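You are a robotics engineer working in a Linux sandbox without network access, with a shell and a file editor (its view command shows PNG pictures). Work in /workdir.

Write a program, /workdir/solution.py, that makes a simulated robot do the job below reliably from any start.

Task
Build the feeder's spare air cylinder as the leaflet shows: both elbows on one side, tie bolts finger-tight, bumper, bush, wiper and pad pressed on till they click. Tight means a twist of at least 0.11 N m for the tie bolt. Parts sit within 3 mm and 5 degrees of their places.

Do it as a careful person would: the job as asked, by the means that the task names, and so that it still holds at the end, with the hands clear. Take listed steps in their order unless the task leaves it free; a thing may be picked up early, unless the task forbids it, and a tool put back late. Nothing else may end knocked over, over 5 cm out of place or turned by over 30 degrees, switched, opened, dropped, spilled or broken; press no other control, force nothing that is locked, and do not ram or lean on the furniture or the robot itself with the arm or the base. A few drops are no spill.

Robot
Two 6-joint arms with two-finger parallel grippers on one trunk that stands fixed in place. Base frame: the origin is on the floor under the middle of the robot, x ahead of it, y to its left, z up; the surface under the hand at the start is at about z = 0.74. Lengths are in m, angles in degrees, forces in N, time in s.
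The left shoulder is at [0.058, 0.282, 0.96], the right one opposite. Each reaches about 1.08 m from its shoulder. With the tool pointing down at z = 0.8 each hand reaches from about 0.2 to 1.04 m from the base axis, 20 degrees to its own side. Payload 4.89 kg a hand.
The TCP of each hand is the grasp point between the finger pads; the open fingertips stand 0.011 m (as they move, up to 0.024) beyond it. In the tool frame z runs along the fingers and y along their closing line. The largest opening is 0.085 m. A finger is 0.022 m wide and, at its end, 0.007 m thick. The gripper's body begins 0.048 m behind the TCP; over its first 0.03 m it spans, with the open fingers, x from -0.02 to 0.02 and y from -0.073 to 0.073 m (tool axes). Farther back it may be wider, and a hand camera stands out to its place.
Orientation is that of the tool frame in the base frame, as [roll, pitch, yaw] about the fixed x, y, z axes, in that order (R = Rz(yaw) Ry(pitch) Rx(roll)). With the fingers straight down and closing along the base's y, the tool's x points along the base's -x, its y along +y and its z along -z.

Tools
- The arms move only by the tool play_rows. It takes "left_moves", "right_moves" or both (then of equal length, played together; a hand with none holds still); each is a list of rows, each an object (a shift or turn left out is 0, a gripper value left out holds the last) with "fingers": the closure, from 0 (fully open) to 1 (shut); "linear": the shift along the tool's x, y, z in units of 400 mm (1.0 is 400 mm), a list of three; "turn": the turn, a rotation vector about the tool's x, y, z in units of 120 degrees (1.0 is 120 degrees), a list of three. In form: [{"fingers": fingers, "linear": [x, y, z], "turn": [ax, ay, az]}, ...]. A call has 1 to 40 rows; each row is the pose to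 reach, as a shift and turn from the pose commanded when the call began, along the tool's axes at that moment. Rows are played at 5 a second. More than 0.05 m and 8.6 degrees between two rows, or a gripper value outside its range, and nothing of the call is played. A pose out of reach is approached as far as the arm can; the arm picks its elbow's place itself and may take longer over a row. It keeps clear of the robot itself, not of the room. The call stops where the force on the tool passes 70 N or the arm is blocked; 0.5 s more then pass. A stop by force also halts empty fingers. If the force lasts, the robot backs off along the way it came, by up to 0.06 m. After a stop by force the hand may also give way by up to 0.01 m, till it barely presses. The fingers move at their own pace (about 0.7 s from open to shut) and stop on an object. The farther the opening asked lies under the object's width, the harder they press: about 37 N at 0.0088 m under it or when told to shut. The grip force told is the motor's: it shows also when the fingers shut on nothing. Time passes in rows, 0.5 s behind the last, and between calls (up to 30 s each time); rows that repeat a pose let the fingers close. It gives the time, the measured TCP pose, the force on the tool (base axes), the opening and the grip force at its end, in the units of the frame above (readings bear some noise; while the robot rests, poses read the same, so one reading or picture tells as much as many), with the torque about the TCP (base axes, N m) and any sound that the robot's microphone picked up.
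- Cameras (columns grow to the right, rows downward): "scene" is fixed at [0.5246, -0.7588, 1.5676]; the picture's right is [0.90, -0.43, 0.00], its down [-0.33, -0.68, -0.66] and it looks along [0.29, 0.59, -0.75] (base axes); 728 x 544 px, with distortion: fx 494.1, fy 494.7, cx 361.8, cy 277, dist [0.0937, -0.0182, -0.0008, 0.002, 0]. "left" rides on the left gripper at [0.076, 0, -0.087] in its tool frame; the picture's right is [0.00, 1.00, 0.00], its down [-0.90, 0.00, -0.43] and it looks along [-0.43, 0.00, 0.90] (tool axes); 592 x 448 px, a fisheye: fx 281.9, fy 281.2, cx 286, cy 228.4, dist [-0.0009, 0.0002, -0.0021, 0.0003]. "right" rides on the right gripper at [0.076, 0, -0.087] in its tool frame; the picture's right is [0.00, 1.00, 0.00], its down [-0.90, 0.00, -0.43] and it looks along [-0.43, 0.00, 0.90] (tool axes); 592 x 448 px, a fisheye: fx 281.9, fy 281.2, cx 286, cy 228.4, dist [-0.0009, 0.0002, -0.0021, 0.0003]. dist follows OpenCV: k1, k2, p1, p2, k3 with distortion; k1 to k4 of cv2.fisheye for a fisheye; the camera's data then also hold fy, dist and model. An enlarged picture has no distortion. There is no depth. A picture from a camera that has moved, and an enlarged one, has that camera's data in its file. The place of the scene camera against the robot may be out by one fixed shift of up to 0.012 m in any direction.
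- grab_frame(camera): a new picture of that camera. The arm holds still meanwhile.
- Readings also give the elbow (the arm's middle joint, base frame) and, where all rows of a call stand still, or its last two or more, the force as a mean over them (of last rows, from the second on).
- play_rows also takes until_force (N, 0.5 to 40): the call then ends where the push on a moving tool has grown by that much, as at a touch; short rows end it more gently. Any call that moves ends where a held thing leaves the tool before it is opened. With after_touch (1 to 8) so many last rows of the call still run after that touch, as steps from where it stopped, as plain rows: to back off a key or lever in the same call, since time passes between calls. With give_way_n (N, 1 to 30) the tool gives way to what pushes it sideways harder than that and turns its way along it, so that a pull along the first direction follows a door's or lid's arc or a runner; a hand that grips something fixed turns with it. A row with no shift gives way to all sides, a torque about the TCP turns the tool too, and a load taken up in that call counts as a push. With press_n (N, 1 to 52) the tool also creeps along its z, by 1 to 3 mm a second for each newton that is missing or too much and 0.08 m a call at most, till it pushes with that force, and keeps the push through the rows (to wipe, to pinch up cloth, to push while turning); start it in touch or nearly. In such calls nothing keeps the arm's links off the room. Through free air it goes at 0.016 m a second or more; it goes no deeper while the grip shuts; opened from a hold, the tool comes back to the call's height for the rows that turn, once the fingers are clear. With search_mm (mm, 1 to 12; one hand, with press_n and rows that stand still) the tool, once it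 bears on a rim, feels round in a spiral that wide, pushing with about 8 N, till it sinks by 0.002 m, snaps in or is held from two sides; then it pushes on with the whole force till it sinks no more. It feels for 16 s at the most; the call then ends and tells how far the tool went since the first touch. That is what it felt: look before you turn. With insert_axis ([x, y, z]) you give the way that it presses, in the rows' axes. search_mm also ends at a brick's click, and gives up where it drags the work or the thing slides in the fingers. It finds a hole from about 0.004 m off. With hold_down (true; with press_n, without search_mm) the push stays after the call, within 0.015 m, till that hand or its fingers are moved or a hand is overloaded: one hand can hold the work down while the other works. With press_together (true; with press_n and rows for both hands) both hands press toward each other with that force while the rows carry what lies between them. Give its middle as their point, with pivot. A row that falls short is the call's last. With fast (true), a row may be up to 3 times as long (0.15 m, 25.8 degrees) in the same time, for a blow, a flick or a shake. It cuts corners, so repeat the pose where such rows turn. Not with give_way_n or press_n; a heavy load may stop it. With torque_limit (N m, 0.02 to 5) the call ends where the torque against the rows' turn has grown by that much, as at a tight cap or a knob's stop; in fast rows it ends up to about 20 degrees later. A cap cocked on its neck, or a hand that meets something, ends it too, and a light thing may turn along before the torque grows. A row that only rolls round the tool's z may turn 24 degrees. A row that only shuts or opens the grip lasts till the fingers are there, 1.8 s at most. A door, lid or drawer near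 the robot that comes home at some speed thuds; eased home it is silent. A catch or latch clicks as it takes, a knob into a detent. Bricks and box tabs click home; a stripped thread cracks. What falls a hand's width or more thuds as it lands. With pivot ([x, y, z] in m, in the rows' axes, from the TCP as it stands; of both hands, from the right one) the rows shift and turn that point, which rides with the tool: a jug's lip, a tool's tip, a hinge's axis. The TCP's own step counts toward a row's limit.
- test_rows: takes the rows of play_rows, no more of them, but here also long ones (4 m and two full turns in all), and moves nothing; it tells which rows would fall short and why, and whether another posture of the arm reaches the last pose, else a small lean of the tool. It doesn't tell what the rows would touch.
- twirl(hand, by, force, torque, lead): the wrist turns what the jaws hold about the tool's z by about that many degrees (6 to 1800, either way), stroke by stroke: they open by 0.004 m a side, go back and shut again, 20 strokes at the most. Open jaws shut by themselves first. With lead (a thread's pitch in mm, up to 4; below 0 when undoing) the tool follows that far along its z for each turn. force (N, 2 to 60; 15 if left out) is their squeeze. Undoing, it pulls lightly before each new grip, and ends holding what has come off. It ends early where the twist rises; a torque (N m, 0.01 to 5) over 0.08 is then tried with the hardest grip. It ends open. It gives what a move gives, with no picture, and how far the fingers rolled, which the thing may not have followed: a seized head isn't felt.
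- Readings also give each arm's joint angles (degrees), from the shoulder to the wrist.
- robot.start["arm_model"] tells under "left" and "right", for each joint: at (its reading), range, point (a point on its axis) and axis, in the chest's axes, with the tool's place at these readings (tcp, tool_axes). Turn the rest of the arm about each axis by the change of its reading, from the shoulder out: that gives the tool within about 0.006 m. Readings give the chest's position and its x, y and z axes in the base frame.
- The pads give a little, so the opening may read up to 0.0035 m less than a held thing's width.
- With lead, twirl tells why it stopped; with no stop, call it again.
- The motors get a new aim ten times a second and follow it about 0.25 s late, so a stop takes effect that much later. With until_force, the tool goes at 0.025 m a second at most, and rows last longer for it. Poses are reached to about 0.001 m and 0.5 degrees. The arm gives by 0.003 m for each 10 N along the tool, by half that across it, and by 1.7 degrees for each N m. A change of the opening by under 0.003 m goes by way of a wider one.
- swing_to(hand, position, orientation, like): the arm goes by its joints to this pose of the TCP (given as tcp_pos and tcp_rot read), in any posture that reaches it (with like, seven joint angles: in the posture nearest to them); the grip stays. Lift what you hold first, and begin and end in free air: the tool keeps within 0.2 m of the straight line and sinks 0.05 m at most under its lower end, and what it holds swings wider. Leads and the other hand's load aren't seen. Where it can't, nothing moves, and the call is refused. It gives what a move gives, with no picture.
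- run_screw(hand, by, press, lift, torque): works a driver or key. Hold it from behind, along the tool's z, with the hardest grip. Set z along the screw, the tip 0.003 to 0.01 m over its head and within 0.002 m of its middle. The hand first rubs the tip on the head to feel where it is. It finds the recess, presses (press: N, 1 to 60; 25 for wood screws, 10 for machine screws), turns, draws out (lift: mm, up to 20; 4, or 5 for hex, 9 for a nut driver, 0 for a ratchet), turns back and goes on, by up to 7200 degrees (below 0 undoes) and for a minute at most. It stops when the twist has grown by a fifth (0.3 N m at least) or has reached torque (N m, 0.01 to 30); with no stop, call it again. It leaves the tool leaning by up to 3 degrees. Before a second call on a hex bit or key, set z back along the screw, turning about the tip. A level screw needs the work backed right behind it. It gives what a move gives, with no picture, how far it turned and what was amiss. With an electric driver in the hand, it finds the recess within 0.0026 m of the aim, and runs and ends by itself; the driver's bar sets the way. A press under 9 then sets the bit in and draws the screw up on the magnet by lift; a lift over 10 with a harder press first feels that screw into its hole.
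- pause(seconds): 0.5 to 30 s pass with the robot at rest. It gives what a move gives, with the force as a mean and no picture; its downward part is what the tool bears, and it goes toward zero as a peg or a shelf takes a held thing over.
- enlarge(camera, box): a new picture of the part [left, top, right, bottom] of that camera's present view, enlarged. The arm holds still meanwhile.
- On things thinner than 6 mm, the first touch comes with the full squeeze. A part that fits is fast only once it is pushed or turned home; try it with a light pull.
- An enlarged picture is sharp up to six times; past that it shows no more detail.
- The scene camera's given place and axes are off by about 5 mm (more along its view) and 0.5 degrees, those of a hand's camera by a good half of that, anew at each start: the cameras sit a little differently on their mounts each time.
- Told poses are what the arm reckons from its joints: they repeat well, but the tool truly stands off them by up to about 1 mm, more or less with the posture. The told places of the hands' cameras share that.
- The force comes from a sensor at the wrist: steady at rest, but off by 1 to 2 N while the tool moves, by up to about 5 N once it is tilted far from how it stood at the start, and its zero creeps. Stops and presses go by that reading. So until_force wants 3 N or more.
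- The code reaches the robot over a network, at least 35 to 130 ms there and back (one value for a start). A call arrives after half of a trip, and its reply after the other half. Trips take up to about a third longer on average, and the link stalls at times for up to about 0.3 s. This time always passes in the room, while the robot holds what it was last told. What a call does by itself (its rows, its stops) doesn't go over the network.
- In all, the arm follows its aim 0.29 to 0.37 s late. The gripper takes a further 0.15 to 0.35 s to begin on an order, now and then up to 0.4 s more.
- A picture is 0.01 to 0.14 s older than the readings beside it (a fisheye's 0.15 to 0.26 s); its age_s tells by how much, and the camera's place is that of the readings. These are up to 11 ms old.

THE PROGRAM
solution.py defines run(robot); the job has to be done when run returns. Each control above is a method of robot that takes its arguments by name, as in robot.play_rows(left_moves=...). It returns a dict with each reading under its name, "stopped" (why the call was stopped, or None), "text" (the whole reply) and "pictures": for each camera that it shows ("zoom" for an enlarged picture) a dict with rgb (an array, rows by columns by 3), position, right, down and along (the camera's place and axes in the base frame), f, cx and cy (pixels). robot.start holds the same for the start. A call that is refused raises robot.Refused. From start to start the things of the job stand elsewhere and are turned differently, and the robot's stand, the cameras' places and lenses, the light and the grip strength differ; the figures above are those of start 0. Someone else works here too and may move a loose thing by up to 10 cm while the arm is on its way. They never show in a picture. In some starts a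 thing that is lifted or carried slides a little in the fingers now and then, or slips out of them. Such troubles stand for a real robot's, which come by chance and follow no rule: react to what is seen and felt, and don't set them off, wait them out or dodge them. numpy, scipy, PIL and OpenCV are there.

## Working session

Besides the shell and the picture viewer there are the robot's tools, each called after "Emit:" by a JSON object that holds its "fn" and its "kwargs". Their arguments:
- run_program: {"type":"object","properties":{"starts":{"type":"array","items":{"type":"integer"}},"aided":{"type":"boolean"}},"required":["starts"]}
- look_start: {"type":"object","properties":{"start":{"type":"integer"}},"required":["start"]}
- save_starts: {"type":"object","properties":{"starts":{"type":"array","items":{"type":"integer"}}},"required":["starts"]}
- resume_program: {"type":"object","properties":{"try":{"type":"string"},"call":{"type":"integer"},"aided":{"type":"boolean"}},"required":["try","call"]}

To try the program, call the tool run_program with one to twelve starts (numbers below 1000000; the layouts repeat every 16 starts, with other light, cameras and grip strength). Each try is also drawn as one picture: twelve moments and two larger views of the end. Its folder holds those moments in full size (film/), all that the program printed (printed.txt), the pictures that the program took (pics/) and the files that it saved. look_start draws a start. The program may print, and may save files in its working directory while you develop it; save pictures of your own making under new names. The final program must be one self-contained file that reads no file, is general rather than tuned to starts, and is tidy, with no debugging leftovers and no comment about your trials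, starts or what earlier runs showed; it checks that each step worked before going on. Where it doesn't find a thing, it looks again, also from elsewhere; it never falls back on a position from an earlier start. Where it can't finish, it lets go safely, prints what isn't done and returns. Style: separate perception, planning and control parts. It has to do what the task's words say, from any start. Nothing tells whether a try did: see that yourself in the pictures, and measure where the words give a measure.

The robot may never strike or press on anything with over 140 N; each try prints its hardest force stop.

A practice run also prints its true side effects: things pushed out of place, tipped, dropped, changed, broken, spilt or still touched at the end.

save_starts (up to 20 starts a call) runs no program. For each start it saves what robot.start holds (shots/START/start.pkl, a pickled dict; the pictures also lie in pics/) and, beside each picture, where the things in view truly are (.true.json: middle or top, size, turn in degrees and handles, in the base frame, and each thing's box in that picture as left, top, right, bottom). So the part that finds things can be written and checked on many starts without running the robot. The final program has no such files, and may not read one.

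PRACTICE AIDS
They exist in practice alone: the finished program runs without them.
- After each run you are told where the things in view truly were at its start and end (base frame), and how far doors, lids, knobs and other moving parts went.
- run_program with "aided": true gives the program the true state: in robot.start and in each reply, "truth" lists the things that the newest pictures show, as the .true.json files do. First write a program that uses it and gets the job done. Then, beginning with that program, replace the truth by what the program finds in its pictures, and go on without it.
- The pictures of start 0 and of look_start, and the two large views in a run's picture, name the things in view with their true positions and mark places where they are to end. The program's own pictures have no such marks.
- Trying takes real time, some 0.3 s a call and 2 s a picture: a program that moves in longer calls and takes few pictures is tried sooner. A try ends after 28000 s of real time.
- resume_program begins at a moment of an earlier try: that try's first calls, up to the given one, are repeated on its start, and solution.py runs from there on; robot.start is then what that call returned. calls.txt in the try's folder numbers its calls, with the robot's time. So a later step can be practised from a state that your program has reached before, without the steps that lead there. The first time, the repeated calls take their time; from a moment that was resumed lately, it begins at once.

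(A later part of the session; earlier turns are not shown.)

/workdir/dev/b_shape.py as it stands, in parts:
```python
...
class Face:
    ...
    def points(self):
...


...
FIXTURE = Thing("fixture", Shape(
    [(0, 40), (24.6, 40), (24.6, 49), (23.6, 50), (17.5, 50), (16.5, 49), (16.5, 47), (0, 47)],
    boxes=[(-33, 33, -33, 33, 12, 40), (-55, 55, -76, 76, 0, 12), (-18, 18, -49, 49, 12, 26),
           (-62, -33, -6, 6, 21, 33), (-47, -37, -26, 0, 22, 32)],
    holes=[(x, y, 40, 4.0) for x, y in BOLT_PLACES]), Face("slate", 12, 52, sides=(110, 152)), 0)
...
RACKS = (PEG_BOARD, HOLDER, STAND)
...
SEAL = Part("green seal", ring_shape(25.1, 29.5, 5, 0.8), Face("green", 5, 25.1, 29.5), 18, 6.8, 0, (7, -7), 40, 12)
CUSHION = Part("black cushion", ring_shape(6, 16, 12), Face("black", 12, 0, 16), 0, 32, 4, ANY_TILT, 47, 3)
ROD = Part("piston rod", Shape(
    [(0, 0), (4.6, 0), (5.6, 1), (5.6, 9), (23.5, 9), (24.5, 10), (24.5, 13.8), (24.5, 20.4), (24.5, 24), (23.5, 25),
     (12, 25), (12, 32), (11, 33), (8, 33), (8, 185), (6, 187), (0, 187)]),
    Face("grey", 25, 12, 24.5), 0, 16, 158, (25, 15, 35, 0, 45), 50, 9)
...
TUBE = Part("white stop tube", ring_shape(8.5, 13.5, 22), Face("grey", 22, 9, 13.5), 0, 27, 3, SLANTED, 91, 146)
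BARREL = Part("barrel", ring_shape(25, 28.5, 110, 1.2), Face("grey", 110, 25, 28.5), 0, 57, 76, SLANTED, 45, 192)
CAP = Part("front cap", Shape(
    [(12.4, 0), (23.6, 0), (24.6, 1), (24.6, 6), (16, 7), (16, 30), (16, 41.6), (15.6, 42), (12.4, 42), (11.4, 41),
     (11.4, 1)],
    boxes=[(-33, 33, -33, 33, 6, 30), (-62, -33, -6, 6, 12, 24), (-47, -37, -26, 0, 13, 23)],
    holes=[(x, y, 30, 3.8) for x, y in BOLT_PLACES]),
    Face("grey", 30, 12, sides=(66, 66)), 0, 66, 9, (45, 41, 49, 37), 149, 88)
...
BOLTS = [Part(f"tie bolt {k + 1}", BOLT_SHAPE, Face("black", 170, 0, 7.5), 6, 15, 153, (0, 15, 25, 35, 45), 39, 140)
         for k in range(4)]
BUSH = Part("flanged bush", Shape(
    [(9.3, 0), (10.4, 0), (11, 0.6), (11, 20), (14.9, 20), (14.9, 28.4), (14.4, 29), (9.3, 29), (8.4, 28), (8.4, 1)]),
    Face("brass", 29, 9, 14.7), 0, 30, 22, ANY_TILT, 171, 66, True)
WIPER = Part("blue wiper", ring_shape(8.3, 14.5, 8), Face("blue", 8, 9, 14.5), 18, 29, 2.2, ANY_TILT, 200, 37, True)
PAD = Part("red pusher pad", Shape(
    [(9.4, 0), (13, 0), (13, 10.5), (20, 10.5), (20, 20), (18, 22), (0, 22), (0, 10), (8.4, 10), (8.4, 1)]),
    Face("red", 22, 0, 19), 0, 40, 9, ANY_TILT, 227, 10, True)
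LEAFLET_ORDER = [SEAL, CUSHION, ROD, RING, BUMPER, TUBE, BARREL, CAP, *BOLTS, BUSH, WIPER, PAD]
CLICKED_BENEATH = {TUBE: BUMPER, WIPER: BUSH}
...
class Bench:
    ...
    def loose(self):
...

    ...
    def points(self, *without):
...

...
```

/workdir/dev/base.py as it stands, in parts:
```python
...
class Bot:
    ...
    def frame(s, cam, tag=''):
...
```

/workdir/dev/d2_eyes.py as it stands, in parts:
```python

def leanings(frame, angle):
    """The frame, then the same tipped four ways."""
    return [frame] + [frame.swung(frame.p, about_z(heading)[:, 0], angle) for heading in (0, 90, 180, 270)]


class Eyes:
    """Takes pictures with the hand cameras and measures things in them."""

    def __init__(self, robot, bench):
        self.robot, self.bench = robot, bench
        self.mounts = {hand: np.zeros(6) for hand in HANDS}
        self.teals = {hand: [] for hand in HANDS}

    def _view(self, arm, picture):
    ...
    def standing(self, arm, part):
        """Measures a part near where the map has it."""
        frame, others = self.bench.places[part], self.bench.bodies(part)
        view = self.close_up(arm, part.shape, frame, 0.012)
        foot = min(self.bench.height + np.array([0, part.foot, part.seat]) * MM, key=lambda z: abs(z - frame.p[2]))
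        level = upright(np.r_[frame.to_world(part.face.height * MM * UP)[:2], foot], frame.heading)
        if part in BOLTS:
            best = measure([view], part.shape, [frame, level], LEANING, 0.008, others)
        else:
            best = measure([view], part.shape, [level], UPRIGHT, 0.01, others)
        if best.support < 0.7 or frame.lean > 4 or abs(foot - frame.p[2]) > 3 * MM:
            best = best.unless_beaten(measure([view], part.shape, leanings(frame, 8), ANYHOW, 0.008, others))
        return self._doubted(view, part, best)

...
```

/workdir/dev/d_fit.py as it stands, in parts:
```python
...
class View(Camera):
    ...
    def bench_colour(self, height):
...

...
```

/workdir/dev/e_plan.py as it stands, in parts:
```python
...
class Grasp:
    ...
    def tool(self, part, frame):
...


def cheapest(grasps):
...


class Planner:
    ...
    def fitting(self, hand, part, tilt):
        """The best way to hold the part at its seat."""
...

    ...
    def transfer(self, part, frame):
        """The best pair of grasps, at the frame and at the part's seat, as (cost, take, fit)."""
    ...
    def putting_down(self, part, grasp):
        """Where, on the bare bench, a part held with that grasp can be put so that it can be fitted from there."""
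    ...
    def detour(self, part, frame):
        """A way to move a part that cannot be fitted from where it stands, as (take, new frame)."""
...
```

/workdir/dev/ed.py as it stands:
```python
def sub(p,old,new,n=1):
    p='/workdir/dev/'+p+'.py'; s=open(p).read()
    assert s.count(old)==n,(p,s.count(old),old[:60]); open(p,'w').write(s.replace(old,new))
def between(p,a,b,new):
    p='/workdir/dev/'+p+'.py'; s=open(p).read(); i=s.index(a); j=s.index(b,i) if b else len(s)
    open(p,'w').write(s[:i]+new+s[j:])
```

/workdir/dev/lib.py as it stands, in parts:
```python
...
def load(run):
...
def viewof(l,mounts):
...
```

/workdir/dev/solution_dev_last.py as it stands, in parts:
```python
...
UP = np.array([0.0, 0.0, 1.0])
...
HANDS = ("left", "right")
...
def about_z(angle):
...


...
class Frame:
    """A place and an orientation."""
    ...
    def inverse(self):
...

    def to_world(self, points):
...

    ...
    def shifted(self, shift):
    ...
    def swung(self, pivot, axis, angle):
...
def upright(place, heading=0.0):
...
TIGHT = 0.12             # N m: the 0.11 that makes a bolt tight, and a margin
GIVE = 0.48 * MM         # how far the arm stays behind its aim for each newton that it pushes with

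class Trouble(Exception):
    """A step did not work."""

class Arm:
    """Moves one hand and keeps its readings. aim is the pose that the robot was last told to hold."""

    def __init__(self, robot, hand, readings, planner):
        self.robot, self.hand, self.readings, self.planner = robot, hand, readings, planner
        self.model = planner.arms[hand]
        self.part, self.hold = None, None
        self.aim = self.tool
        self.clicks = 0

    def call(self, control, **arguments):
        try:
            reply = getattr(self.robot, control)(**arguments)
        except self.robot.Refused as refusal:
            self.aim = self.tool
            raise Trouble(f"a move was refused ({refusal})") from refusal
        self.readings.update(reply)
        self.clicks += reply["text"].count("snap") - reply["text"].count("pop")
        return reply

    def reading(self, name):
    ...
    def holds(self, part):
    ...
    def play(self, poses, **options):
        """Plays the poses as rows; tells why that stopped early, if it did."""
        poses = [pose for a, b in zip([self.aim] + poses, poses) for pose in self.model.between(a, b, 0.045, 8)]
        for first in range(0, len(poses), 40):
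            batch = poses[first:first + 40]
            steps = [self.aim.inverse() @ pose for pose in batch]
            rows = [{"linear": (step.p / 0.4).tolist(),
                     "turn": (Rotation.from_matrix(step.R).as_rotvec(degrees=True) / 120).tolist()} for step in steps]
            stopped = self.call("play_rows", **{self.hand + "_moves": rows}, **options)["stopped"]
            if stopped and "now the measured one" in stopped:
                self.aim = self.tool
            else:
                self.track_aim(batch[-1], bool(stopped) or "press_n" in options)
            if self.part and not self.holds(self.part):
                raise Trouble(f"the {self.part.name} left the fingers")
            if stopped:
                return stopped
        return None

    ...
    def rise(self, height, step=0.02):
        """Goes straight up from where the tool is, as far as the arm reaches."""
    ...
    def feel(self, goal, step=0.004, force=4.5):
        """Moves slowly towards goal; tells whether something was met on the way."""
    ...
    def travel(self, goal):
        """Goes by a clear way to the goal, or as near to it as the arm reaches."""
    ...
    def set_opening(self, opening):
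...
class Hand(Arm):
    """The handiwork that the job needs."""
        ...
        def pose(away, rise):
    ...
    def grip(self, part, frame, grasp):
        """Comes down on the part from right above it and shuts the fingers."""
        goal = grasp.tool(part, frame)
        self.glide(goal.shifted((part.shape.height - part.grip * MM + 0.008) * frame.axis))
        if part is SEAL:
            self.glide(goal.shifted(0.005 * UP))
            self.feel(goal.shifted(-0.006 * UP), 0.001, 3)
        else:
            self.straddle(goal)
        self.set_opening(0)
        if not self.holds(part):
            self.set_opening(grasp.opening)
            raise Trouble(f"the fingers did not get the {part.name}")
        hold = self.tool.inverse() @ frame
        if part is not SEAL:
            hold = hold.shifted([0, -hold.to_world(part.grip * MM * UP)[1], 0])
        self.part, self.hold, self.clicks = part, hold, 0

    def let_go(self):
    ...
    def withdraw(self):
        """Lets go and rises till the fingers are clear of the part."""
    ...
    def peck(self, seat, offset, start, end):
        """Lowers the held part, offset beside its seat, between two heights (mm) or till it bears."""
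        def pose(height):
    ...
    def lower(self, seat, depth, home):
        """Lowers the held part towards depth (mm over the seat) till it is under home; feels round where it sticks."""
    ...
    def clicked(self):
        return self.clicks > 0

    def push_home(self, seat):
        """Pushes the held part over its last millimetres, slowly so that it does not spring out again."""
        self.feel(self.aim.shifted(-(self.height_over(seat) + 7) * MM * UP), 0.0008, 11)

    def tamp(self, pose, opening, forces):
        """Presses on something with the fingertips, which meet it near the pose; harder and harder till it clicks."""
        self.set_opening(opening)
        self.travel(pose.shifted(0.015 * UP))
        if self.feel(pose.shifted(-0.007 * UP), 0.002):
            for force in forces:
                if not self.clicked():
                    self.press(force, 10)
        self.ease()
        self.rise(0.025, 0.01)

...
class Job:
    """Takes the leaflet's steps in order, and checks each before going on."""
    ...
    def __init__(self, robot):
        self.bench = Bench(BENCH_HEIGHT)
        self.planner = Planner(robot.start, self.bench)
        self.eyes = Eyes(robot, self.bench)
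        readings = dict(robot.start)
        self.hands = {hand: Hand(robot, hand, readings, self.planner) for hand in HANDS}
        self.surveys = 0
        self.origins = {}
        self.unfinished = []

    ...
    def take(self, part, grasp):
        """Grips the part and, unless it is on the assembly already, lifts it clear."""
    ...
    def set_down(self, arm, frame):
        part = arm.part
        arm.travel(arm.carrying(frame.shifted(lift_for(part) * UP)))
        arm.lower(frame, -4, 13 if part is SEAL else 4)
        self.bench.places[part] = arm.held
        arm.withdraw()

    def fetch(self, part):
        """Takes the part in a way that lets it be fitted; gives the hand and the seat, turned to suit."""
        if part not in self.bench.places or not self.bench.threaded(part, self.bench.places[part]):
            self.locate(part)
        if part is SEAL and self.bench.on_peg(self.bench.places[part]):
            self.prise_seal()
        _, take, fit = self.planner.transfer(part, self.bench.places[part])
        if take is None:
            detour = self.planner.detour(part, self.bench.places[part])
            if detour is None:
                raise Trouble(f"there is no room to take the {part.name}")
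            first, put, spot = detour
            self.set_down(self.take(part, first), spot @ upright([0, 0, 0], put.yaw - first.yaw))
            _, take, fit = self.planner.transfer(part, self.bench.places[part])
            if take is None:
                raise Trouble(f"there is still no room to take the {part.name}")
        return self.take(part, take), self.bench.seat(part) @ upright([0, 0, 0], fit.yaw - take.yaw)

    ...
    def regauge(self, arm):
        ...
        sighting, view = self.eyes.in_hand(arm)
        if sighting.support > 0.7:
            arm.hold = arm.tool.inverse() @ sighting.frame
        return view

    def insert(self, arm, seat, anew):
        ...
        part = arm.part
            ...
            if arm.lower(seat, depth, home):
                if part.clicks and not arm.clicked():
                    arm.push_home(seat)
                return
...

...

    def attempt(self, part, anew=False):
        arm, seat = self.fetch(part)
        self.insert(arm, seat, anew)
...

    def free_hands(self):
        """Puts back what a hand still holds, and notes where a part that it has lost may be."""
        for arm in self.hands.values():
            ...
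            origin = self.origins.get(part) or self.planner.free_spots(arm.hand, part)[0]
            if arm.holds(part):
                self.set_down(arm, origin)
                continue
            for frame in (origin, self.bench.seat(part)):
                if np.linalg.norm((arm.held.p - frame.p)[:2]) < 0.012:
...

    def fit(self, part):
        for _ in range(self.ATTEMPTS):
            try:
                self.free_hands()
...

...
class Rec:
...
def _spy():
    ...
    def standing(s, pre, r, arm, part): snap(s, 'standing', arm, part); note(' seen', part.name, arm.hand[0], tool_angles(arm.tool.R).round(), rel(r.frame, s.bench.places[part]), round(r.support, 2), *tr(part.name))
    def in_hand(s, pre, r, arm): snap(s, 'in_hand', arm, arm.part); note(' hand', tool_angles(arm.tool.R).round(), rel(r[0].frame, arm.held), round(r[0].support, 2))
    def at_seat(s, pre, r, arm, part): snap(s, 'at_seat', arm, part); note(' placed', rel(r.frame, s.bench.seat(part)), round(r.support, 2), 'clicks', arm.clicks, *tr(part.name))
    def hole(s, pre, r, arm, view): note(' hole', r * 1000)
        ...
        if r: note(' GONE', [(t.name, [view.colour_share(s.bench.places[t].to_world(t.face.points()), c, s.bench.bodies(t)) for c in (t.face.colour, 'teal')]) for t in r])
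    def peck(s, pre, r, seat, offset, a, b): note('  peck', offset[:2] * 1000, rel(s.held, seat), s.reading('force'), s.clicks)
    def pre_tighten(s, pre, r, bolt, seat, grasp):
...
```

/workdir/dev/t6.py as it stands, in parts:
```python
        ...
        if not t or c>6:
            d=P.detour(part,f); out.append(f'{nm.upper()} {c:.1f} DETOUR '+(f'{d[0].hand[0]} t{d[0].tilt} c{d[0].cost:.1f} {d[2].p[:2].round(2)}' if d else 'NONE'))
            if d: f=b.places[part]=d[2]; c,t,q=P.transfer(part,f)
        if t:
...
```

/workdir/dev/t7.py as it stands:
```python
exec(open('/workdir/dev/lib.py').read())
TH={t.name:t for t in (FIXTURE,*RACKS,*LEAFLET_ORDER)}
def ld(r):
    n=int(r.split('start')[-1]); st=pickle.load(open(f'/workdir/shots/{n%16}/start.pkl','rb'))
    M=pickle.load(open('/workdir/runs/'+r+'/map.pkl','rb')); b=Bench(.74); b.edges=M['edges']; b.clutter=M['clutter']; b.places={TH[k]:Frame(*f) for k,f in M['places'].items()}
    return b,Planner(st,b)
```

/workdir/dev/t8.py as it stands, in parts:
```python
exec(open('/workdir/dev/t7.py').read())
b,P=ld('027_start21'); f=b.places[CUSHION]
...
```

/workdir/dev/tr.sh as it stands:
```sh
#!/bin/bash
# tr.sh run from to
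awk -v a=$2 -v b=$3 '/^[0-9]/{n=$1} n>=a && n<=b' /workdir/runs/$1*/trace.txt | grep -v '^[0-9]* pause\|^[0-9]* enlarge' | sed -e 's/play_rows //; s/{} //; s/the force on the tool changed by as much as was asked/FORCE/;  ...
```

```bash
cd /workdir; cat > /tmp/e.py <<'EOF'
exec(open('/workdir/dev/ed.py').read())
sub('f_ctrl','''GIVE = 0.48''','''LIGHT_GRIP = 22.0        # N: a harder grip wrenches at a catch as it takes
GIVE = 0.48''')
sub('f_ctrl','''class Arm:
''','''class Ears:
    """Counts the clicks of catches that take, and the pops of those that spring loose."""

    def __init__(self):
        self.clicks = self.pops = 0

    def hear(self, reply):
        self.clicks += reply["text"].count("snap")
        self.pops += reply["text"].count("pop")

    def begin_step(self):
        self.clicks = self.pops = 0

    @property
    def balance(self):
        return self.clicks - self.pops


class Arm:
''')
sub('f_ctrl','''    def __init__(self, robot, hand, readings, planner):
        self.robot, self.hand, self.readings, self.planner = robot, hand, readings, planner
        self.model = planner.arms[hand]
        self.part, self.hold = None, None
        self.aim = self.tool
        self.clicks = 0
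''','''    def __init__(self, robot, hand, readings, ears, planner):
        self.robot, self.hand, self.readings, self.ears, self.planner = robot, hand, readings, ears, planner
        self.model = planner.arms[hand]
        self.part, self.grasp, self.hold = None, None, None
        self.aim = self.tool
''')
sub('f_ctrl','''        self.clicks += reply["text"].count("snap") - reply["text"].count("pop")
''','''        self.ears.hear(reply)
''')
sub('f_ctrl','''        self.part, self.hold, self.clicks = part, hold, 0
''','''        self.part, self.grasp, self.hold = part, grasp, hold
''')
sub('f_ctrl','''        return self.clicks > 0
''','''        return self.ears.balance > 0
''')
sub('f_ctrl','''        """Pushes the held part over its last millimetres, slowly so that it does not spring out again."""
''','''        """Pushes the held part over its last millimetres, gently so that nothing springs out again."""
        squeeze = self.reading("finger_force")
        if squeeze > LIGHT_GRIP + 3:
            self.set_opening(self.opening - 0.009 * LIGHT_GRIP / squeeze)
''')
sub('f_ctrl','''        if self.feel(pose.shifted(-0.007 * UP), 0.002):''','''        if self.feel(pose.shifted(-0.012 * UP), 0.002):''')
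sub('g_job','''        readings = dict(robot.start)
        self.hands = {hand: Hand(robot, hand, readings, self.planner) for hand in HANDS}
''','''        self.ears = Ears()
        readings = dict(robot.start)
        self.hands = {hand: Hand(robot, hand, readings, self.ears, self.planner) for hand in HANDS}
''')
sub('g_job','''        arm.lower(frame, -4, 13 if part is SEAL else 4)
        self.bench.places[part] = arm.held
''','''        if part in BOLTS:
            arm.lower(frame, -4, 4)
        else:
            arm.peck(frame, np.zeros(3), 20, -4)
        self.bench.places[part] = frame
''')
sub('g_job','''            first, put, spot = detour
            self.set_down(self.take(part, first), spot @ upright([0, 0, 0], put.yaw - first.yaw))
''','''            first, spot = detour
            self.set_down(self.take(part, first), spot)
''')
sub('g_job','''        if sighting.support > 0.7:
            arm.hold = arm.tool.inverse() @ sighting.frame
''','''        if sighting.score > 0.65:
            if sighting.frame.lean > 12 and arm.part not in BOLTS:
                raise Trouble(f"the {arm.part.name} sits askew in the fingers")
            arm.hold = arm.tool.inverse() @ sighting.frame
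''')
sub('g_job','''    def attempt(self, part, anew=False):
''','''    def press_again(self, arm, part):
        """Grips a part that may have sprung loose under the next one, and pushes it home."""
        seat = self.bench.seat(part)
        grasp = cheapest(self.planner.fitting(arm.hand, part, tilt) for tilt in part.tilts[:2])
        if grasp is None:
            raise Trouble(f"there is no room to press the {part.name} again")
        arm.set_opening(grasp.opening)
        arm.travel(grasp.tool(part, seat).shifted(0.035 * UP))
        arm.grip(part, seat, grasp)
        arm.push_home(seat.shifted(-0.002 * UP))
        arm.withdraw()

    def attempt(self, part, anew=False):
''')
sub('g_job','''        if part.clicks and not arm.clicked():
            arm.tamp(on_top''','''        if part in CLICKED_BENEATH and self.ears.pops and self.ears.balance < part.clicks:
            self.press_again(arm, CLICKED_BENEATH[part])
        if part.clicks and not arm.clicked():
            arm.tamp(on_top''')
sub('g_job','''            if arm.holds(part):
                self.set_down(arm, origin)
''','''            if arm.holds(part):
                pegged = part.foot and part not in BOLTS
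                self.set_down(arm, pegged and self.planner.putting_down(part, arm.grasp) or origin)
''')
sub('g_job','''        """Puts back what a hand still holds,''','''        """Puts down what a hand still holds,''')
sub('g_job','''    def fit(self, part):
''','''    def fit(self, part):
        self.ears.begin_step()
''')
between('d_fit','def leanings(',None,'''def leanings(frame, *angles):
    """The frame, then the same tipped all ways by each of the angles."""
    return [frame] + [frame.swung(frame.p, about_z(heading)[:, 0], angle)
                      for angle in angles for heading in range(0, 360, 90 if angle < 15 else 30)]
''')
sub('d2_eyes','leanings(frame, 8)','leanings(frame, 8, 22)')
sub('spy',"'clicks', arm.clicks","'clicks', arm.ears.balance")
sub('spy',"s.reading('force'), s.clicks","s.reading('force'), s.ears.balance")
sub('spy',"round(r[0].support, 2))","round(r[0].support, 2), round(r[0].detail, 2))")
sub('t6',"{d[2].p[:2].round(2)}","{d[1].p[:2].round(2)}")
sub('t6',"b.places[part]=d[2]","b.places[part]=d[1]")
EOF
python3 /tmp/e.py; rm -f pics/m.png; python3 dev/t11.py 38:410 38:436 38:461 38:511 39:900 41:183 | cut -c1-100
```

```text
38:410 orange bumper d=[ -8.3  10.  -21.1] r=[0.2 0.5 0. ] 0.3 D -0.1 hues [[0.55, 0.61, 0.74], [-0.
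38:436 orange bumper d=[-2.6  2.9 -5.7] r=[ 0.7 -2.   0. ] 0.31 D 0.1 hues [[0.55, 0.65, 0.74], [-0.
38:461 orange bumper d=[ 1.   1.  -1.5] r=[-0.4  8.9  0. ] 0.28 D -0.1 hues [[-0.05, 0.69, 0.74], [-
38:511 orange bumper d=[2.2 0.7 4.2] r=[-1.4  1.6  0. ] 0.31 D 0.0 hues [[-0.06, -0.04, 0.71], [-0.7
39:900 flanged bush d=[-1.3 -0.9 -0. ] r=[ 0. -0. -0.] 0.03 D 0.0 hues [[-0.05, -0.04, -0.01], [-0.0
41:183 white stop tube d=[ 1.5 -2.   6.9] r=[ 1.4 10.2 -0.1] 0.27 D 0.1 hues [[0.0, 0.07, 0.32], [-0Traceback (most recent call last):
  File "/tmp/e.py", line 110, in <module>
    between('d_fit','def leanings(',None,'''def leanings(frame, *angles):
    ~~~~~~~^^^^^^^^^^^^^^^^^^^^^^^^^^^^^^^^^^^^^^^^^^^^^^^^^^^^^^^^^^^^^^
        """The frame, then the same tipped all ways by each of the angles."""
        ^^^^^^^^^^^^^^^^^^^^^^^^^^^^^^^^^^^^^^^^^^^^^^^^^^^^^^^^^^^^^^^^^^^^^
        return [frame] + [frame.swung(frame.p, about_z(heading)[:, 0], angle)
        ^^^^^^^^^^^^^^^^^^^^^^^^^^^^^^^^^^^^^^^^^^^^^^^^^^^^^^^^^^^^^^^^^^^^^
                          for angle in angles for heading in range(0, 360, 90 if angle < 15 else 30)]
                          ^^^^^^^^^^^^^^^^^^^^^^^^^^^^^^^^^^^^^^^^^^^^^^^^^^^^^^^^^^^^^^^^^^^^^^^^^^^
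    ''')
    ^^^^
  File "<string>", line 5, in between
ValueError: substring not found
```

```bash
cd /workdir; cat > /tmp/e.py <<'EOF'
exec(open('/workdir/dev/ed.py').read())
between('d2_eyes','def leanings(','class Eyes','''def leanings(frame, *angles):
    """The frame, then the same tipped all ways by each of the angles."""
    return [frame] + [frame.swung(frame.p, about_z(heading)[:, 0], angle)
                      for angle in angles for heading in range(0, 360, 90 if angle < 15 else 30)]


''')
sub('d2_eyes','leanings(frame, 8)','leanings(frame, 8, 22)')
sub('spy',"'clicks', arm.clicks","'clicks', arm.ears.balance")
sub('spy',"s.reading('force'), s.clicks","s.reading('force'), s.ears.balance")
sub('spy',"round(r[0].support, 2))","round(r[0].support, 2), round(r[0].detail, 2))")
sub('t6',"{d[2].p[:2].round(2)}","{d[1].p[:2].round(2)}")
sub('t6',"b.places[part]=d[2]","b.places[part]=d[1]")
EOF
python3 /tmp/e.py; rm -f pics/m.png; python3 dev/t11.py 38:410 38:436 38:461 38:511 39:900 41:183 | cut -c1-100; export OMP_NUM_THREADS=1; (python3 dev/t6.py 0 '034_*' & python3 dev/t6.py 1 '034_*'; wait) | cut -c1-420
```

```text
38:410 orange bumper d=[2.9 0.6 5.6] r=[-1.2 23.1  0.3] 0.0 D 0 hues [[-0.05, 0.0, 0.05], [-0.04, -0
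38:436 orange bumper d=[0.8 0.8 1. ] r=[ 8.6 23.1  0.8] 0.99 D 0.0 hues [[0.36, 0.42, 0.48], [-0.36,
38:461 orange bumper d=[0.7 1.5 1. ] r=[ 8.5 22.9  0.8] 0.99 D 0.1 hues [[0.34, 0.44, 0.5], [-0.38, 
38:511 orange bumper d=[0.5 1.4 0.9] r=[ 8.4 22.7  0.8] 0.99 D 0.1 hues [[0.32, 0.45, 0.52], [-0.4, 
39:900 flanged bush d=[-1.3 -0.9 -0. ] r=[ 0. -0. -0.] 0.03 D 0.0 hues [[-0.05, -0.04, -0.01], [-0.0
41:183 white stop tube d=[2.7 3.6 4.9] r=[ 9.6 19.5  0.3] 0.33 D 0.1 hues [[-0.0, 0.04, 0.28], [-0.0
32 11 views [6, 6]; prise -45 7 0.1; seal l7 0.1/0.0; cushion r0 0.0/0.0; rod l25 0.0/0.0; ring l45 0.0/0.2; bumper l45 0.0/0.3; tube l45 0.6/1.0; barrel r45 0.0/0.2; cap r45 0.7/0.3; 1 r15 0.0/3.0; 2 r0 0.0/1.1; 3 r35 0.0/0.6; 4 r15 0.0/0.5; turn r1.0 r1.1 r1.3 l1.0; bush r0 0.3/1.0; wiper l15 0.0/0.9; pad r0 0.0/0.0
34 11 views [6, 6]; prise 45 -7 0.0; seal l7 0.5/0.0; cushion l0 0.6/0.0; rod l25 0.0/0.0; ring l45 0.0/0.2; bumper l45 0.0/0.3; tube l45 0.6/1.0; barrel l45 0.0/0.2; cap r45 0.3/0.3; 1 r0 0.0/2.1; 2 r0 0.0/1.1; 3 r0 0.0/1.2; 4 r0 0.0/1.2; turn r1.0 r1.0 l1.0 l1.0; bush r0 0.0/1.0; wiper l0 0.0/0.6; pad r0 0.0/0.0
36 11 views [6, 6]; prise 45 7 0.1; seal l7 0.0/0.0; cushion r0 0.1/0.0; rod l25 0.0/0.0; ring l45 0.0/0.2; bumper l45 0.0/0.3; tube l45 0.9/1.0; barrel l45 0.0/0.2; cap r45 0.3/0.3; 1 l45 0.0/0.6; 2 r15 0.0/0.4; 3 r25 0.0/1.2; 4 r15 0.1/0.5; turn r1.0 r1.0 r1.3 l1.0; bush r0 0.0/1.0; wiper l0 0.0/1.2; pad r0 0.0/0.0
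33 12 views [6, 6]; prise 60 7 0.1; seal l7 0.0/0.0; cushion l0 0.0/0.0; rod l25 0.0/0.0; ring l45 0.0/0.2; bumper l45 0.0/0.3; tube l45 0.6/1.0; barrel r45 0.0/0.2; cap r45 0.8/0.3; 1 l25 0.0/1.1; 2 r15 0.0/0.4; 3 r35 0.0/1.0; 4 r25 0.0/0.7; turn l1.3 r1.0 l1.0 l1.1; bush r15 0.0/1.6; wiper l0 0.0/0.6; pad r15 0.1/0.0
35 11 views [6, 6]; prise -45 7 0.1; seal l7 0.1/0.0; cushion l0 0.0/0.0; rod r25 0.0/0.0; ring l45 0.0/0.2; bumper l45 0.0/0.4; tube l45 0.6/1.1; barrel r45 0.0/0.2; cap r41 2.9/0.8; 1 r0 0.1/1.5; 2 r0 0.2/1.1; 3 r0 0.2/1.1; 4 r15 0.0/0.5; turn r1.0 r1.0 l1.0 l1.0; bush r0 0.0/1.0; wiper l0 0.0/0.6; pad r0 0.0/0.0
37 16 views [6, 6]; prise 45 -7 0.0; seal l7 0.5/0.0; cushion r0 2.5/0.0; rod l25 0.0/0.0; ring l45 0.0/0.2; bumper l45 0.0/0.3; tube l45 0.7/1.0; barrel r45 0.0/0.2; cap r45 0.3/0.3; 1 l0 0.1/1.1; 2 r0 0.0/1.1; 3 r0 0.0/1.2; 4 r0 0.0/1.2; turn r1.0 r1.0 l1.0 l1.0; bush r0 0.0/1.0; wiper l0 0.0/0.6; pad r0 0.0/0.0
39 9 views [6, 6]; prise 45 7 0.1; seal l7 0.0/0.0; cushion r0 0.0/0.0; rod r25 1.5/0.0; ring l45 0.0/0.2; bumper l45 0.0/0.3; tube l45 0.6/1.0; barrel r45 0.0/0.2; cap r45 0.3/0.3; 1 r15 0.1/4.1; 2 r15 0.0/0.4; 3 r35 0.0/1.2; 4 r15 0.0/1.2; turn r7.3 r1.1 r2.5 l1.3; bush r15 1.1/1.6; wiper l15 0.0/0.9; pad r0 0.0/1.0
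41 12 views [6, 6]; prise 60 -7 0.1; seal l7 0.3/0.0; cushion l0 0.0/0.0; rod l25 0.0/0.0; ring l45 0.0/0.2; bumper l45 0.0/0.3; tube l45 0.6/1.0; barrel r45 0.1/0.2; cap r45 0.4/0.3; 1 l35 0.0/0.7; 2 r15 0.0/0.4; 3 r35 0.0/1.0; 4 r15 0.0/1.0; turn l1.3 r1.0 r1.3 l1.0; bush r15 0.0/1.6; wiper l0 0.0/0.6; pad r15 0.0/0.0
47 11 views [6, 6]; prise -45 7 0.1; seal l7 0.1/0.0; cushion l0 0.0/0.3; rod l25 1.5/0.0; ring l45 0.0/0.2; bumper l45 0.0/0.3; tube l45 0.6/1.0; barrel l45 0.3/0.2; cap l41 1.3/0.8; 1 l45 0.2/0.9; 2 r15 0.0/0.4; 3 r35 0.0/1.1; 4 r15 0.0/1.3; turn r10.1 r1.0 r2.5 r1.4; bush r15 0.0/1.6; wiper l15 0.0/0.9; pad r15 0.0/0.0Traceback (most recent call last):
  File "/workdir/dev/t6.py", line 13, in <module>
    f=b.places[part]; c,t,q=P.transfer(part,f)
      ~~~~~~~~^^^^^^
KeyError: Part(name='tie bolt 4', shape=<__main__.Shape object at 0x7f96f3c367b0>, face=Face(colour='black', height=170, inner=0, outer=7.5, sides=(inf, inf)), foot=6, width=15, grip=153, tilts=(0, 15, 25, 35, 45), seat=39, entry=140, clicks=False)
```

```bash
cd /workdir; cat dev/mk.sh; cat > dev/mkres.py <<'EOF'
# mkres.py RUN CTXCALL [extra.py...]: solution that resumes with the map of that picture
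import sys,os,base64
args=sys.argv[1:]
exec(open('/workdir/dev/t9.py').read())
L=load(args[0]); n=min(k for k in L if k>=int(args[1]) and 'ctx' in L[k]); c=L[n]['ctx']
M=pickle.load(open(glob.glob(f'/workdir/runs/{args[0]}*/map.pkl')[0],'rb'))
teals={h:[viewof(x,c['mounts'])[0].bench_colour(.74).tolist() for x in [x for x in L.values() if x.get('model')=='fisheye' and x['cam']==h][:6]] for h in HANDS}
pics={h:{k:v for k,v in [x for x in L.values() if x.get('model')=='fisheye' and x['cam']==h][0].items() if k in ('f','fy','cx','cy','model','dist')} for h in HANDS}
S=dict(mounts={h:m.tolist() for h,m in c['mounts'].items()},places={k:(p.tolist(),R.tolist()) for k,(p,R) in c['places'].items()},fitted=c['fitted'],edges=M['edges'].tolist(),clutter=M['clutter'].round(3).tolist(),teals=teals,pics=json.loads(json.dumps(pics,default=lambda a:np.array(a).tolist())))
open('/workdir/dev/res_state.py','w').write(f'''

STATE={S!r}
TH={{t.name:t for t in (FIXTURE,*RACKS,*LEAFLET_ORDER)}}
def _prepare(s):
    b=s.bench; b.edges=np.array(STATE['edges']); b.clutter=np.array(STATE['clutter']); b.places={{TH[k]:Frame(np.array(p),np.array(R)) for k,(p,R) in STATE['places'].items()}}
    b.fitted={{TH[k] for k in STATE['fitted']}}; s.eyes.mounts={{h:np.array(m) for h,m in STATE['mounts'].items()}}; s.eyes.teals={{h:[np.array(t,np.float32) for t in v] for h,v in STATE['teals'].items()}}; s.surveys=1
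    s.eyes.robot.start['pictures']={{h:dict(p,rgb=np.zeros((448,592,3))) for h,p in STATE['pics'].items()}}
    extra(s)
def extra(s): pass
Job.prepare=_prepare
_fit,_tighten=Job.fit,Job.tighten
Job.fit=lambda s,p: None if p in s.bench.fitted else _fit(s,p)
Job.tighten=lambda s,p: None if 'tie bolt 4' in STATE['fitted'] else _tighten(s,p)
''')
print('ctx',n,c['kind'],c['part'],len(c['fitted']))
os.system('/workdir/dev/mk.sh rec.py res_state.py '+' '.join(args[2:])+' spy.py')
EOF
cat > dev/mc.py <<'EOF'
import sys
args=sys.argv[1:]
exec(open('/workdir/dev/t7.py').read())
runs=[f'034_start{k}' for k in (32,33,34,35,36,37,39,40,41,42,47)]+['027_start22','028_start27','028_start28','028_start29','027_start30']
rng=np.random.default_rng(int(args[0])); t0=time.time(); N=0
while time.time()-t0<float(args[1]):
    r=runs[rng.integers(len(runs))]; b,P=ld(r)
    cands=[CUSHION,ROD,TUBE,BARREL,CAP,CAP,BUSH,PAD]; part=cands[rng.integers(len(cands))]
    for p in LEAFLET_ORDER[:LEAFLET_ORDER.index(part)]: b.places[p]=b.seat(p); b.fitted.add(p)
    f0=b.places[part]; tree=cKDTree(b.points(part)[:,:2])
    for _ in range(100):
        f=upright(f0.p+rng.uniform(.04,.1)*about_z(rng.uniform(0,360))[:,0],f0.heading+rng.uniform(-20,20))
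        if tree.query(f.to_world(part.shape.skin)[:,:2])[0].min()>0.012 and f.p[0]>b.edges[0,0]+.04 and b.edges[1,0]+.04<f.p[1]<b.edges[1,1]-.04: break
    b.places[part]=f; N+=1
    c,t,q=P.transfer(part,f)
    if not t:
        d=P.detour(part,f)
        print(N,r,part.name,f.p[:2].round(3),round(f.heading),'gap',round(tree.query(f.to_world(part.shape.skin)[:,:2])[0].min()*1000),'DETOUR' if d else 'FAIL',flush=True)
print('total',N)
EOF
export OMP_NUM_THREADS=1; nohup python3 dev/mc.py 1 900 > /tmp/mc1.txt 2>&1 &
cat > dev/x2.py <<'EOF'
LIGHT_GRIP=99
EOF
python3 dev/mkres.py 034_start34 940 x2.py; dev/tr.sh 034_start34 937 944 150
```

```text
#!/bin/bash
# mk.sh [dev files...]
cd /workdir/dev
cat a_model.py b_shape.py d_fit.py d1_top.py d2_eyes.py e_plan.py f_ctrl.py g_job.py "$@" > ../solution.py
python3 -m py_compile ../solution.py; python3 -m pyflakes ../solution.py 2>/dev/null | head
ctx 943 missing None 13
937 {'uf': 11} r n=15 t=1816.0 [0.6749, 0.0605, 0.9567] [-179.9, 0.4, -179.7] F[-3.7, 0.2, 1.1] T[0.17, -0.13, -0.03] o=0.0292 g=38.6 heard: snap | st
938 r n=1 t=1817.3 [0.6761, 0.0599, 0.9566] [-179.9, 0.3, -179.7] F[-1.2, -1.2, -0.3] T[0.16, -0.16, 0.01] o=0.0385 g=0.0 
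939 r n=2 t=1818.5 [0.676, 0.0597, 0.9852] [-180.0, 0.4, -179.7] F[0.4, -1.5, -0.7] T[0.2, 0.05, 0.02] o=0.0385 g=0.1 
940 r n=21 t=1823.5 [0.3605, -0.4802, 1.0988] [179.9, -0.1, 179.9] F[0.4, -0.1, -0.4] T[0.0, 0.06, 0.0] o=0.0385 g=0.1 
941 l n=11 t=1826.5 [0.6465, 0.1914, 1.091] [-179.9, 0.2, 179.6] F[-1.2, -1.1, 0.4] T[0.17, -0.17, 0.02] o=0.0207 g=0.0 
943 grab_frame {'camera': 'left'} taken
944 l n=1 t=1829.7 [0.6465, 0.1914, 1.0911] [-179.9, 0.2, 179.7] F[-0.7, -1.6, 0.1] T[0.25, -0.1, 0.03] o=0.0437 g=0.1 
```

Emit:
{"fn": "resume_program", "kwargs": {"try": "034_start34", "call": 939, "aided": true}}

```text
start 34: the program ran to its end; ended at 2175 s after 198 calls; force stops 0; side effects: none; picture: runs/037_start34/film.png
truly, at the start (base frame, m): green seal middle [0.665, 0.403, 0.76], turned -89.0 degrees; black cushion middle [0.86, 0.206, 0.746], turned -37.0 degrees; piston rod middle [0.76, 0.196, 0.833], turned 129.0 degrees; brown sensing ring middle [0.666, 0.323, 0.762], turned -89.0 degrees; white stop tube middle [0.578, 0.252, 0.751], turned -138.0 degrees; barrel middle [0.838, 0.094, 0.795], turned -168.0 degrees; front cap middle [0.581, -0.133, 0.761], turned -80.0 degrees; orange bumper middle [0.667, 0.254, 0.762], turned -89.0 degrees; flanged bush middle [0.656, -0.321, 0.754], turned -159.0 degrees; blue wiper middle [0.668, 0.194, 0.762], turned -89.0 degrees; red pusher pad middle [0.53, -0.01, 0.751], turned 37.0 degrees; tie bolt middle [0.794, -0.095, 0.831], turned -70.0 degrees; tie bolt middle [0.809, -0.137, 0.831], turned -70.0 degrees; tie bolt middle [0.825, -0.179, 0.831], turned -70.0 degrees; tie bolt middle [0.84, -0.221, 0.831], turned -70.0 degrees; peg board middle [0.666, 0.304, 0.751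], turned -89.0 degrees
truly, at the end (base frame, m): green seal middle [0.675, 0.06, 0.782], turned 21.0 degrees; piston rod middle [0.675, 0.06, 0.883], turned 115.0 degrees; barrel middle [0.675, 0.06, 0.84], turned -168.0 degrees; front cap middle [0.66, 0.061, 0.91], turned -90.0 degrees; flanged bush middle [0.675, 0.061, 0.926], turned -158.0 degrees; blue wiper middle [0.675, 0.061, 0.944], turned -74.0 degrees; red pusher pad middle [0.675, 0.06, 0.988], turned 168.0 degrees; tie bolt middle [0.699, 0.084, 0.86], turned -173.0 degrees; tie bolt middle [0.651, 0.036, 0.86], turned -54.0 degrees; tie bolt middle [0.699, 0.036, 0.86], turned -142.0 degrees; tie bolt middle [0.651, 0.084, 0.86], turned -136.0 degrees
[33] Trying again: the red pusher pad left the fingers.
[86] Trying again: the red pusher pad does not sit right.
[108] Trying again: the red pusher pad has not clicked.
[130] Trying again: the red pusher pad has not clicked.
[152] Trying again: the red pusher pad has not clicked.
[174] Trying again: the red pusher pad has not clicked.
[196] Trying again: the red pusher pad has not clicked.
[196] Stopped: the red pusher pad could not be fitted.
[197] Not done: the red pusher pad is not fitted.
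[198] calls 198 real 379 cpu 24
```

```bash
cd /workdir; dev/tr.sh 037 14 70 170 | sed -e 's/ t=[0-9.]*//; s/ T\[[^]]*\]//'; cat /tmp/mc1.txt
```

```text
## [15]  hand [ 0. -0. -0.] d=[0.73 0.17 0.4 ] r=[-0.93 -0.52 -0.  ] 0.97 0.92
16 l n=1 [0.6756, 0.0593, 1.0205] [179.3, -0.7, -179.8] F[-1.6, -0.2, 0.2] o=0.0289 g=39.4 
17 {'uf': 7} l n=11 [0.6757, 0.0597, 0.9684] [179.3, -0.7, -179.8] F[-0.6, -0.6, 1.0] o=0.0289 g=38.4 
## [17]   peck [0. 0.] d=[0.19 0.03 3.12] r=[-0.05  0.08 -0.1 ] [-0.6, -0.6, 1.0] 0
18 {'uf': 11} l n=13 [0.6753, 0.0601, 0.9654] [179.3, -0.6, -179.8] F[-2.1, -1.3, 1.3] o=0.0289 g=38.7 heard: snap | stopped in row 13: FORC
19 l n=1 [0.6762, 0.0599, 0.9655] [179.3, -0.6, -179.8] F[-0.2, -0.8, 0.0] o=0.0366 g=0.2 
20 l n=2 [0.6762, 0.0599, 0.993] [179.3, -0.6, -179.8] F[-0.5, -0.9, -0.4] o=0.0366 g=0.1 
21 l n=15 [0.3599, 0.2995, 1.1003] [179.9, -0.1, -179.9] F[-0.2, -1.0, -0.3] o=0.0366 g=0.2 
22 r n=16 [0.51, -0.0112, 1.0893] [179.9, -0.1, 179.9] F[0.0, -0.8, 0.5] o=0.0385 g=0.0 
24 grab_frame {'camera': 'right'} taken
25 r n=1 [0.5101, -0.0114, 1.0894] [179.9, -0.1, 179.9] F[-0.1, -1.4, -0.1] o=0.0544 g=0.0 
26 r n=14 [0.5298, -0.011, 0.8129] [179.9, -0.1, -150.1] F[-0.6, -0.7, 0.3] o=0.0544 g=0.0 
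## [28]  seen red pusher pad r [30. -0.  0.] d=[0.56 1.58 0.28] r=[ 0. -0. -0.] 1.0 ([0.53, -0.01, 0.751], 0.74, 0)
29 r n=1 [0.5303, -0.01, 0.7928] [179.9, -0.2, -150.1] F[-0.5, -1.0, -0.5] o=0.0544 g=0.0 
30 {'uf': 4.5} r n=6 [0.5305, -0.0096, 0.7717] [179.9, -0.1, -150.1] F[0.1, -1.4, -0.2] o=0.0544 g=0.1 
31 r n=1 [0.5304, -0.0097, 0.7717] [179.9, -0.1, -150.1] F[0.1, -1.6, -0.2] o=0.0396 g=38.3 
32 {'uf': 12} r n=8 [0.5301, -0.0099, 0.8065] [179.9, -0.1, -150.1] F[0.2, -1.0, -0.5] o=0.0396 g=39.0 
33 r n=14 [0.5312, -0.0097, 0.9878] [179.9, 0.0, -150.1] F[0.7, -1.3, -1.2] o=0.0 g=30.6 stopped in row 7: the held thing left the tool (sync
## [33] PRINT Trying again: the red pusher pad left the fingers.
34 r n=1 [0.53, -0.0097, 0.9869] [179.9, 0.1, -150.1] F[-0.2, -1.0, 0.3] o=0.0485 g=0.1 
35 r n=10 [0.5094, -0.0099, 1.089] [179.9, 0.1, -179.8] F[0.5, -1.5, 0.5] o=0.0485 g=0.1 
37 grab_frame {'camera': 'right'} taken
## [37]  GONE [('red pusher pad', [0.0, 1.0])]
38 r n=16 [0.3579, -0.4798, 1.0985] [179.9, 0.1, -179.8] F[-0.5, -0.4, -0.6] o=0.0485 g=0.0 
39 l n=8 [0.5414, 0.3456, 1.09] [179.9, -0.1, -179.9] F[-1.4, -0.1, -0.1] o=0.0366 g=0.0 
40 l n=1 [0.5414, 0.3455, 1.0901] [179.9, -0.1, -179.9] F[-1.0, -0.5, -0.6] o=0.0851 g=0.2 
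42 grab_frame {'camera': 'left'} taken
43 l n=11 [0.8411, 0.346, 1.0896] [180.0, 5.0, -179.8] F[-0.4, 0.1, -0.5] o=0.0851 g=0.1 
45 grab_frame {'camera': 'left'} taken
46 l n=11 [0.8284, 0.0525, 1.0898] [180.0, 5.1, -179.8] F[-0.3, -0.5, -0.5] o=0.0851 g=0.0 
48 grab_frame {'camera': 'left'} taken
49 l n=17 [0.3604, 0.3004, 1.1002] [-180.0, 0.1, 180.0] F[-0.5, -1.3, -0.3] o=0.0851 g=0.1 
50 r n=10 [0.5424, -0.3147, 1.0903] [-180.0, 0.0, 179.9] F[0.1, -1.1, 0.3] o=0.0485 g=0.0 
51 r n=1 [0.5422, -0.315, 1.0903] [-180.0, 0.0, 179.8] F[-0.2, -0.8, -0.1] o=0.0851 g=0.0 
53 grab_frame {'camera': 'right'} taken
54 r n=11 [0.842, -0.3144, 1.0902] [180.0, 4.9, 179.8] F[-0.6, -0.8, -1.6] o=0.0851 g=0.0 
56 grab_frame {'camera': 'right'} taken
57 r n=15 [0.5418, 0.0255, 1.0902] [179.8, 0.1, 179.9] F[-0.3, -0.2, -0.4] o=0.0851 g=0.0 
59 grab_frame {'camera': 'right'} taken
## [59] survey missing [] changed [('red pusher pad', [0.579, 0.008, 0.74])]
60 r n=17 [0.3602, -0.4807, 1.1002] [179.8, 0.2, 179.9] F[-0.7, -0.7, -0.5] o=0.0851 g=0.0 
61 l n=1 [0.3606, 0.3004, 1.1002] [-180.0, 0.1, 180.0] F[-0.3, -1.4, 0.2] o=0.0544 g=0.1 
62 l n=20 [0.5786, 0.0082, 0.8126] [180.0, -0.1, 174.9] F[-1.0, -0.9, -0.1] o=0.0544 g=0.0 
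## [64]  seen red pusher pad l [-5. -0. -0.] d=[ 0.85  0.41 -6.76] r=[ 0.09 -0.04 -0.11] 0.99 ([0.581, 0.008, 0.751], 0.74, 180)
65 l n=2 [0.58, 0.0091, 0.7856] [180.0, -0.1, 174.9] F[0.0, -0.3, -1.0] o=0.0544 g=0.0 
66 {'uf': 4.5} l n=6 [0.5796, 0.0078, 0.7653] [180.0, -0.1, 174.9] F[-0.7, 0.5, 0.2] o=0.0544 g=0.1 
67 l n=1 [0.5799, 0.0082, 0.7654] [180.0, 0.0, 174.9] F[-1.1, -1.0, 2.0] o=0.04 g=38.4 
68 {'uf': 12} l n=8 [0.5801, 0.0083, 0.8002] [179.9, 0.0, 174.9] F[0.0, -0.4, -0.7] o=0.04 g=38.0 
69 l n=12 [0.675, 0.0602, 1.0269] [-179.9, -0.2, 165.1] F[-0.6, -0.7, -0.3] o=0.04 g=39.2 
60 034_start34 black cushion [0.809 0.179] 12 gap 13 FAIL
115 028_start27 front cap [ 0.769 -0.441] 92 gap 21 FAIL
143 034_start42 flanged bush [ 1.    -0.159] 6 gap 29 DETOUR
192 034_start33 red pusher pad [ 1.045 -0.287] -18 gap 25 DETOUR
354 034_start39 flanged bush [ 1.063 -0.244] -19 gap 24 DETOUR
389 034_start41 flanged bush [ 1.03  -0.338] -16 gap 36 DETOUR
451 034_start47 flanged bush [ 1.062 -0.276] 11 gap 53 DETOUR
505 034_start42 flanged bush [ 1.044 -0.212] -18 gap 24 DETOUR
540 034_start47 flanged bush [ 1.033 -0.27 ] -8 gap 64 DETOUR
553 034_start47 flanged bush [ 1.055 -0.274] 4 gap 60 DETOUR
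721 034_start47 flanged bush [ 1.061 -0.232] -16 gap 18 DETOUR
735 034_start41 flanged bush [ 1.041 -0.359] 5 gap 15 DETOUR
781 034_start39 flanged bush [ 1.051 -0.24 ] 2 gap 27 DETOUR
877 034_start47 flanged bush [ 1.06  -0.246] 19 gap 32 DETOUR
917 028_start28 front cap [ 0.833 -0.294] 101 gap 20 DETOUR
1003 034_start35 front cap [ 0.665 -0.238] -106 gap 59 DETOUR
1026 034_start37 front cap [ 0.355 -0.156] 30 gap 266 DETOUR
1099 028_start27 front cap [ 0.761 -0.409] 105 gap 27 DETOUR
1174 034_start42 flanged bush [ 1.007 -0.157] 13 gap 26 DETOUR
1223 034_start47 barrel [ 0.966 -0.128] -18 gap 12 DETOUR
1314 034_start42 flanged bush [ 1.027 -0.187] -8 gap 53 DETOUR
1315 034_start39 flanged bush [ 1.012 -0.131] -2 gap 31 DETOUR
1363 034_start47 piston rod [1.128 0.307] 13 gap 18 FAIL
1366 034_start37 front cap [ 0.366 -0.175] 41 gap 262 DETOUR
1384 034_start47 flanged bush [ 1.047 -0.225] -9 gap 19 DETOUR
1466 034_start39 flanged bush [ 1.011 -0.156] 16 gap 32 DETOUR
1468 034_start42 white stop tube [ 0.918 -0.026] 12 gap 12 DETOUR
1486 034_start47 flanged bush [ 1.029 -0.2  ] 2 gap 26 DETOUR
1635 028_start28 front cap [ 0.813 -0.25 ] 100 gap 35 DETOUR
1643 034_start41 flanged bush [ 1.043 -0.292] -14 gap 21 DETOUR
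1647 034_start39 flanged bush [ 1.037 -0.234] 5 gap 27 DETOUR
total 1647
```

```bash
cd /workdir; for f in runs/*/trace.txt; do grep -H -B1 'PRINT.*left the fingers' $f | grep -v PRINT | sed -e 's/runs.//; s/.trace.txt//; s/ T\[[^]]*\]//; s/play_rows //; s/; the commanded.*//' | cut -c1-230; done | head -20; ls -d runs/*/ | wc -l; for f in runs/02[0-8]*/trace.txt runs/034*/trace.txt; do grep -H '^##.* hand ' $f | sed -e 's/runs.//; s/.trace.txt//' | python3 -c "
import sys,re
for l in sys.stdin:
    m=re.search(r'd=\[([^]]*)\] r=\[([^]]*)\]',l)
    if m:
        d=[float(x) for x in m[1].split()]; r=[float(x) for x in m[2].split()]
        if abs(d[2])>2.5 or max(map(abs,r))>7: print(' '.join(l.split())[:130])
"; done | head -40
```

```text
028_start27-365 {} r n=7 t=754.3 [0.767, -0.2682, 0.9723] [-179.4, -1.2, 150.1] F[-0.2, 0.8, -1.0] o=0.0 g=30.6 stopped in row 7 (right hand): the held thing left the tool
028_start29-350 {} r n=7 t=665.0 [0.7269, -0.0816, 0.9782] [178.1, 0.7, -119.9] F[-0.6, 0.1, -0.6] o=0.0 g=16.9 stopped in row 7 (right hand): the held thing left the tool
--
028_start29-383 {} r n=7 t=736.9 [0.7309, -0.0841, 0.9709] [176.9, 1.1, -120.0] F[-0.3, -0.1, 0.1] o=0.0 g=16.1 stopped in row 7 (right hand): the held thing left the tool
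037_start34-33 {} r n=14 t=1880.6 [0.5312, -0.0097, 0.9878] [179.9, 0.0, -150.1] F[0.7, -1.3, -1.2] o=0.0 g=30.6 stopped in row 7 (right hand): the held thing left the tool
70
028_start29:## [131] hand [-15. 25. 0.] d=[-1.32 -1. -7.78] r=[-0.3 0.87 0. ] 0.62
028_start29:## [205] hand [-15. 25. -0.] d=[-0.92 -0.06 -9.14] r=[0.04 0.84 0. ] 0.87
028_start29:## [1278] hand [30. 15. 0.] d=[ 0.07 -0.33 -5.58] r=[-0.65 -0.98 0. ] 0.78
034_start33:## [141] hand [-15. 25. -0.] d=[ 3.57 -0.77 -2.93] r=[0.17 0.56 0. ] 0.9
034_start33:## [160] hand [-15. 25. 0.] d=[-15.14 3.91 -5.82] r=[2.05 7.16 0.01] 0.33
034_start34:## [174] hand [-14. 45. -0.] d=[-1.32 0.35 -4.05] r=[-0.26 0.45 0. ] 0.96
034_start36:## [150] hand [-15. 45. -0.] d=[-1.84 0.36 -0.2 ] r=[ 4.86 19.17 -0.02] 0.93
034_start36:## [260] hand [-105. 45. 0.] d=[ 3.7 -0.37 -5.57] r=[-0.03 -1.91 -0. ] 0.85
034_start36:## [287] hand [-90. 35. -0.] d=[-1.09 4.26 -7.24] r=[ 1.44 0.29 -0.01] 0.86
034_start38:## [190] hand [-15. 45. -0.] d=[ 0.47 -0.14 -0.2 ] r=[11.69 16.67 -0.22] 0.96
034_start40:## [129] hand [-30. 25. -0.] d=[-3.41 0.93 -9.36] r=[0.12 0.7 0. ] 0.71
034_start40:## [209] hand [-30. 25. -0.] d=[-1.14 -0.46 -4.85] r=[0.16 1.45 0. ] 0.86
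```

```bash
cd /workdir; cat > dev/x2.py <<'EOF'
def extra(s):
    s.bench.places[WIPER]=s.bench.seat(WIPER); arm=s.hands['left']; arm.set_opening(0.037); arm.rise(0.028)
    s.press_again(arm,BUSH); print('balance',s.ears.clicks,s.ears.pops); s.bench.fitted.add(WIPER)
EOF
python3 dev/mkres.py 034_start34 940 x2.py
```

```text
ctx 943 missing None 13
```

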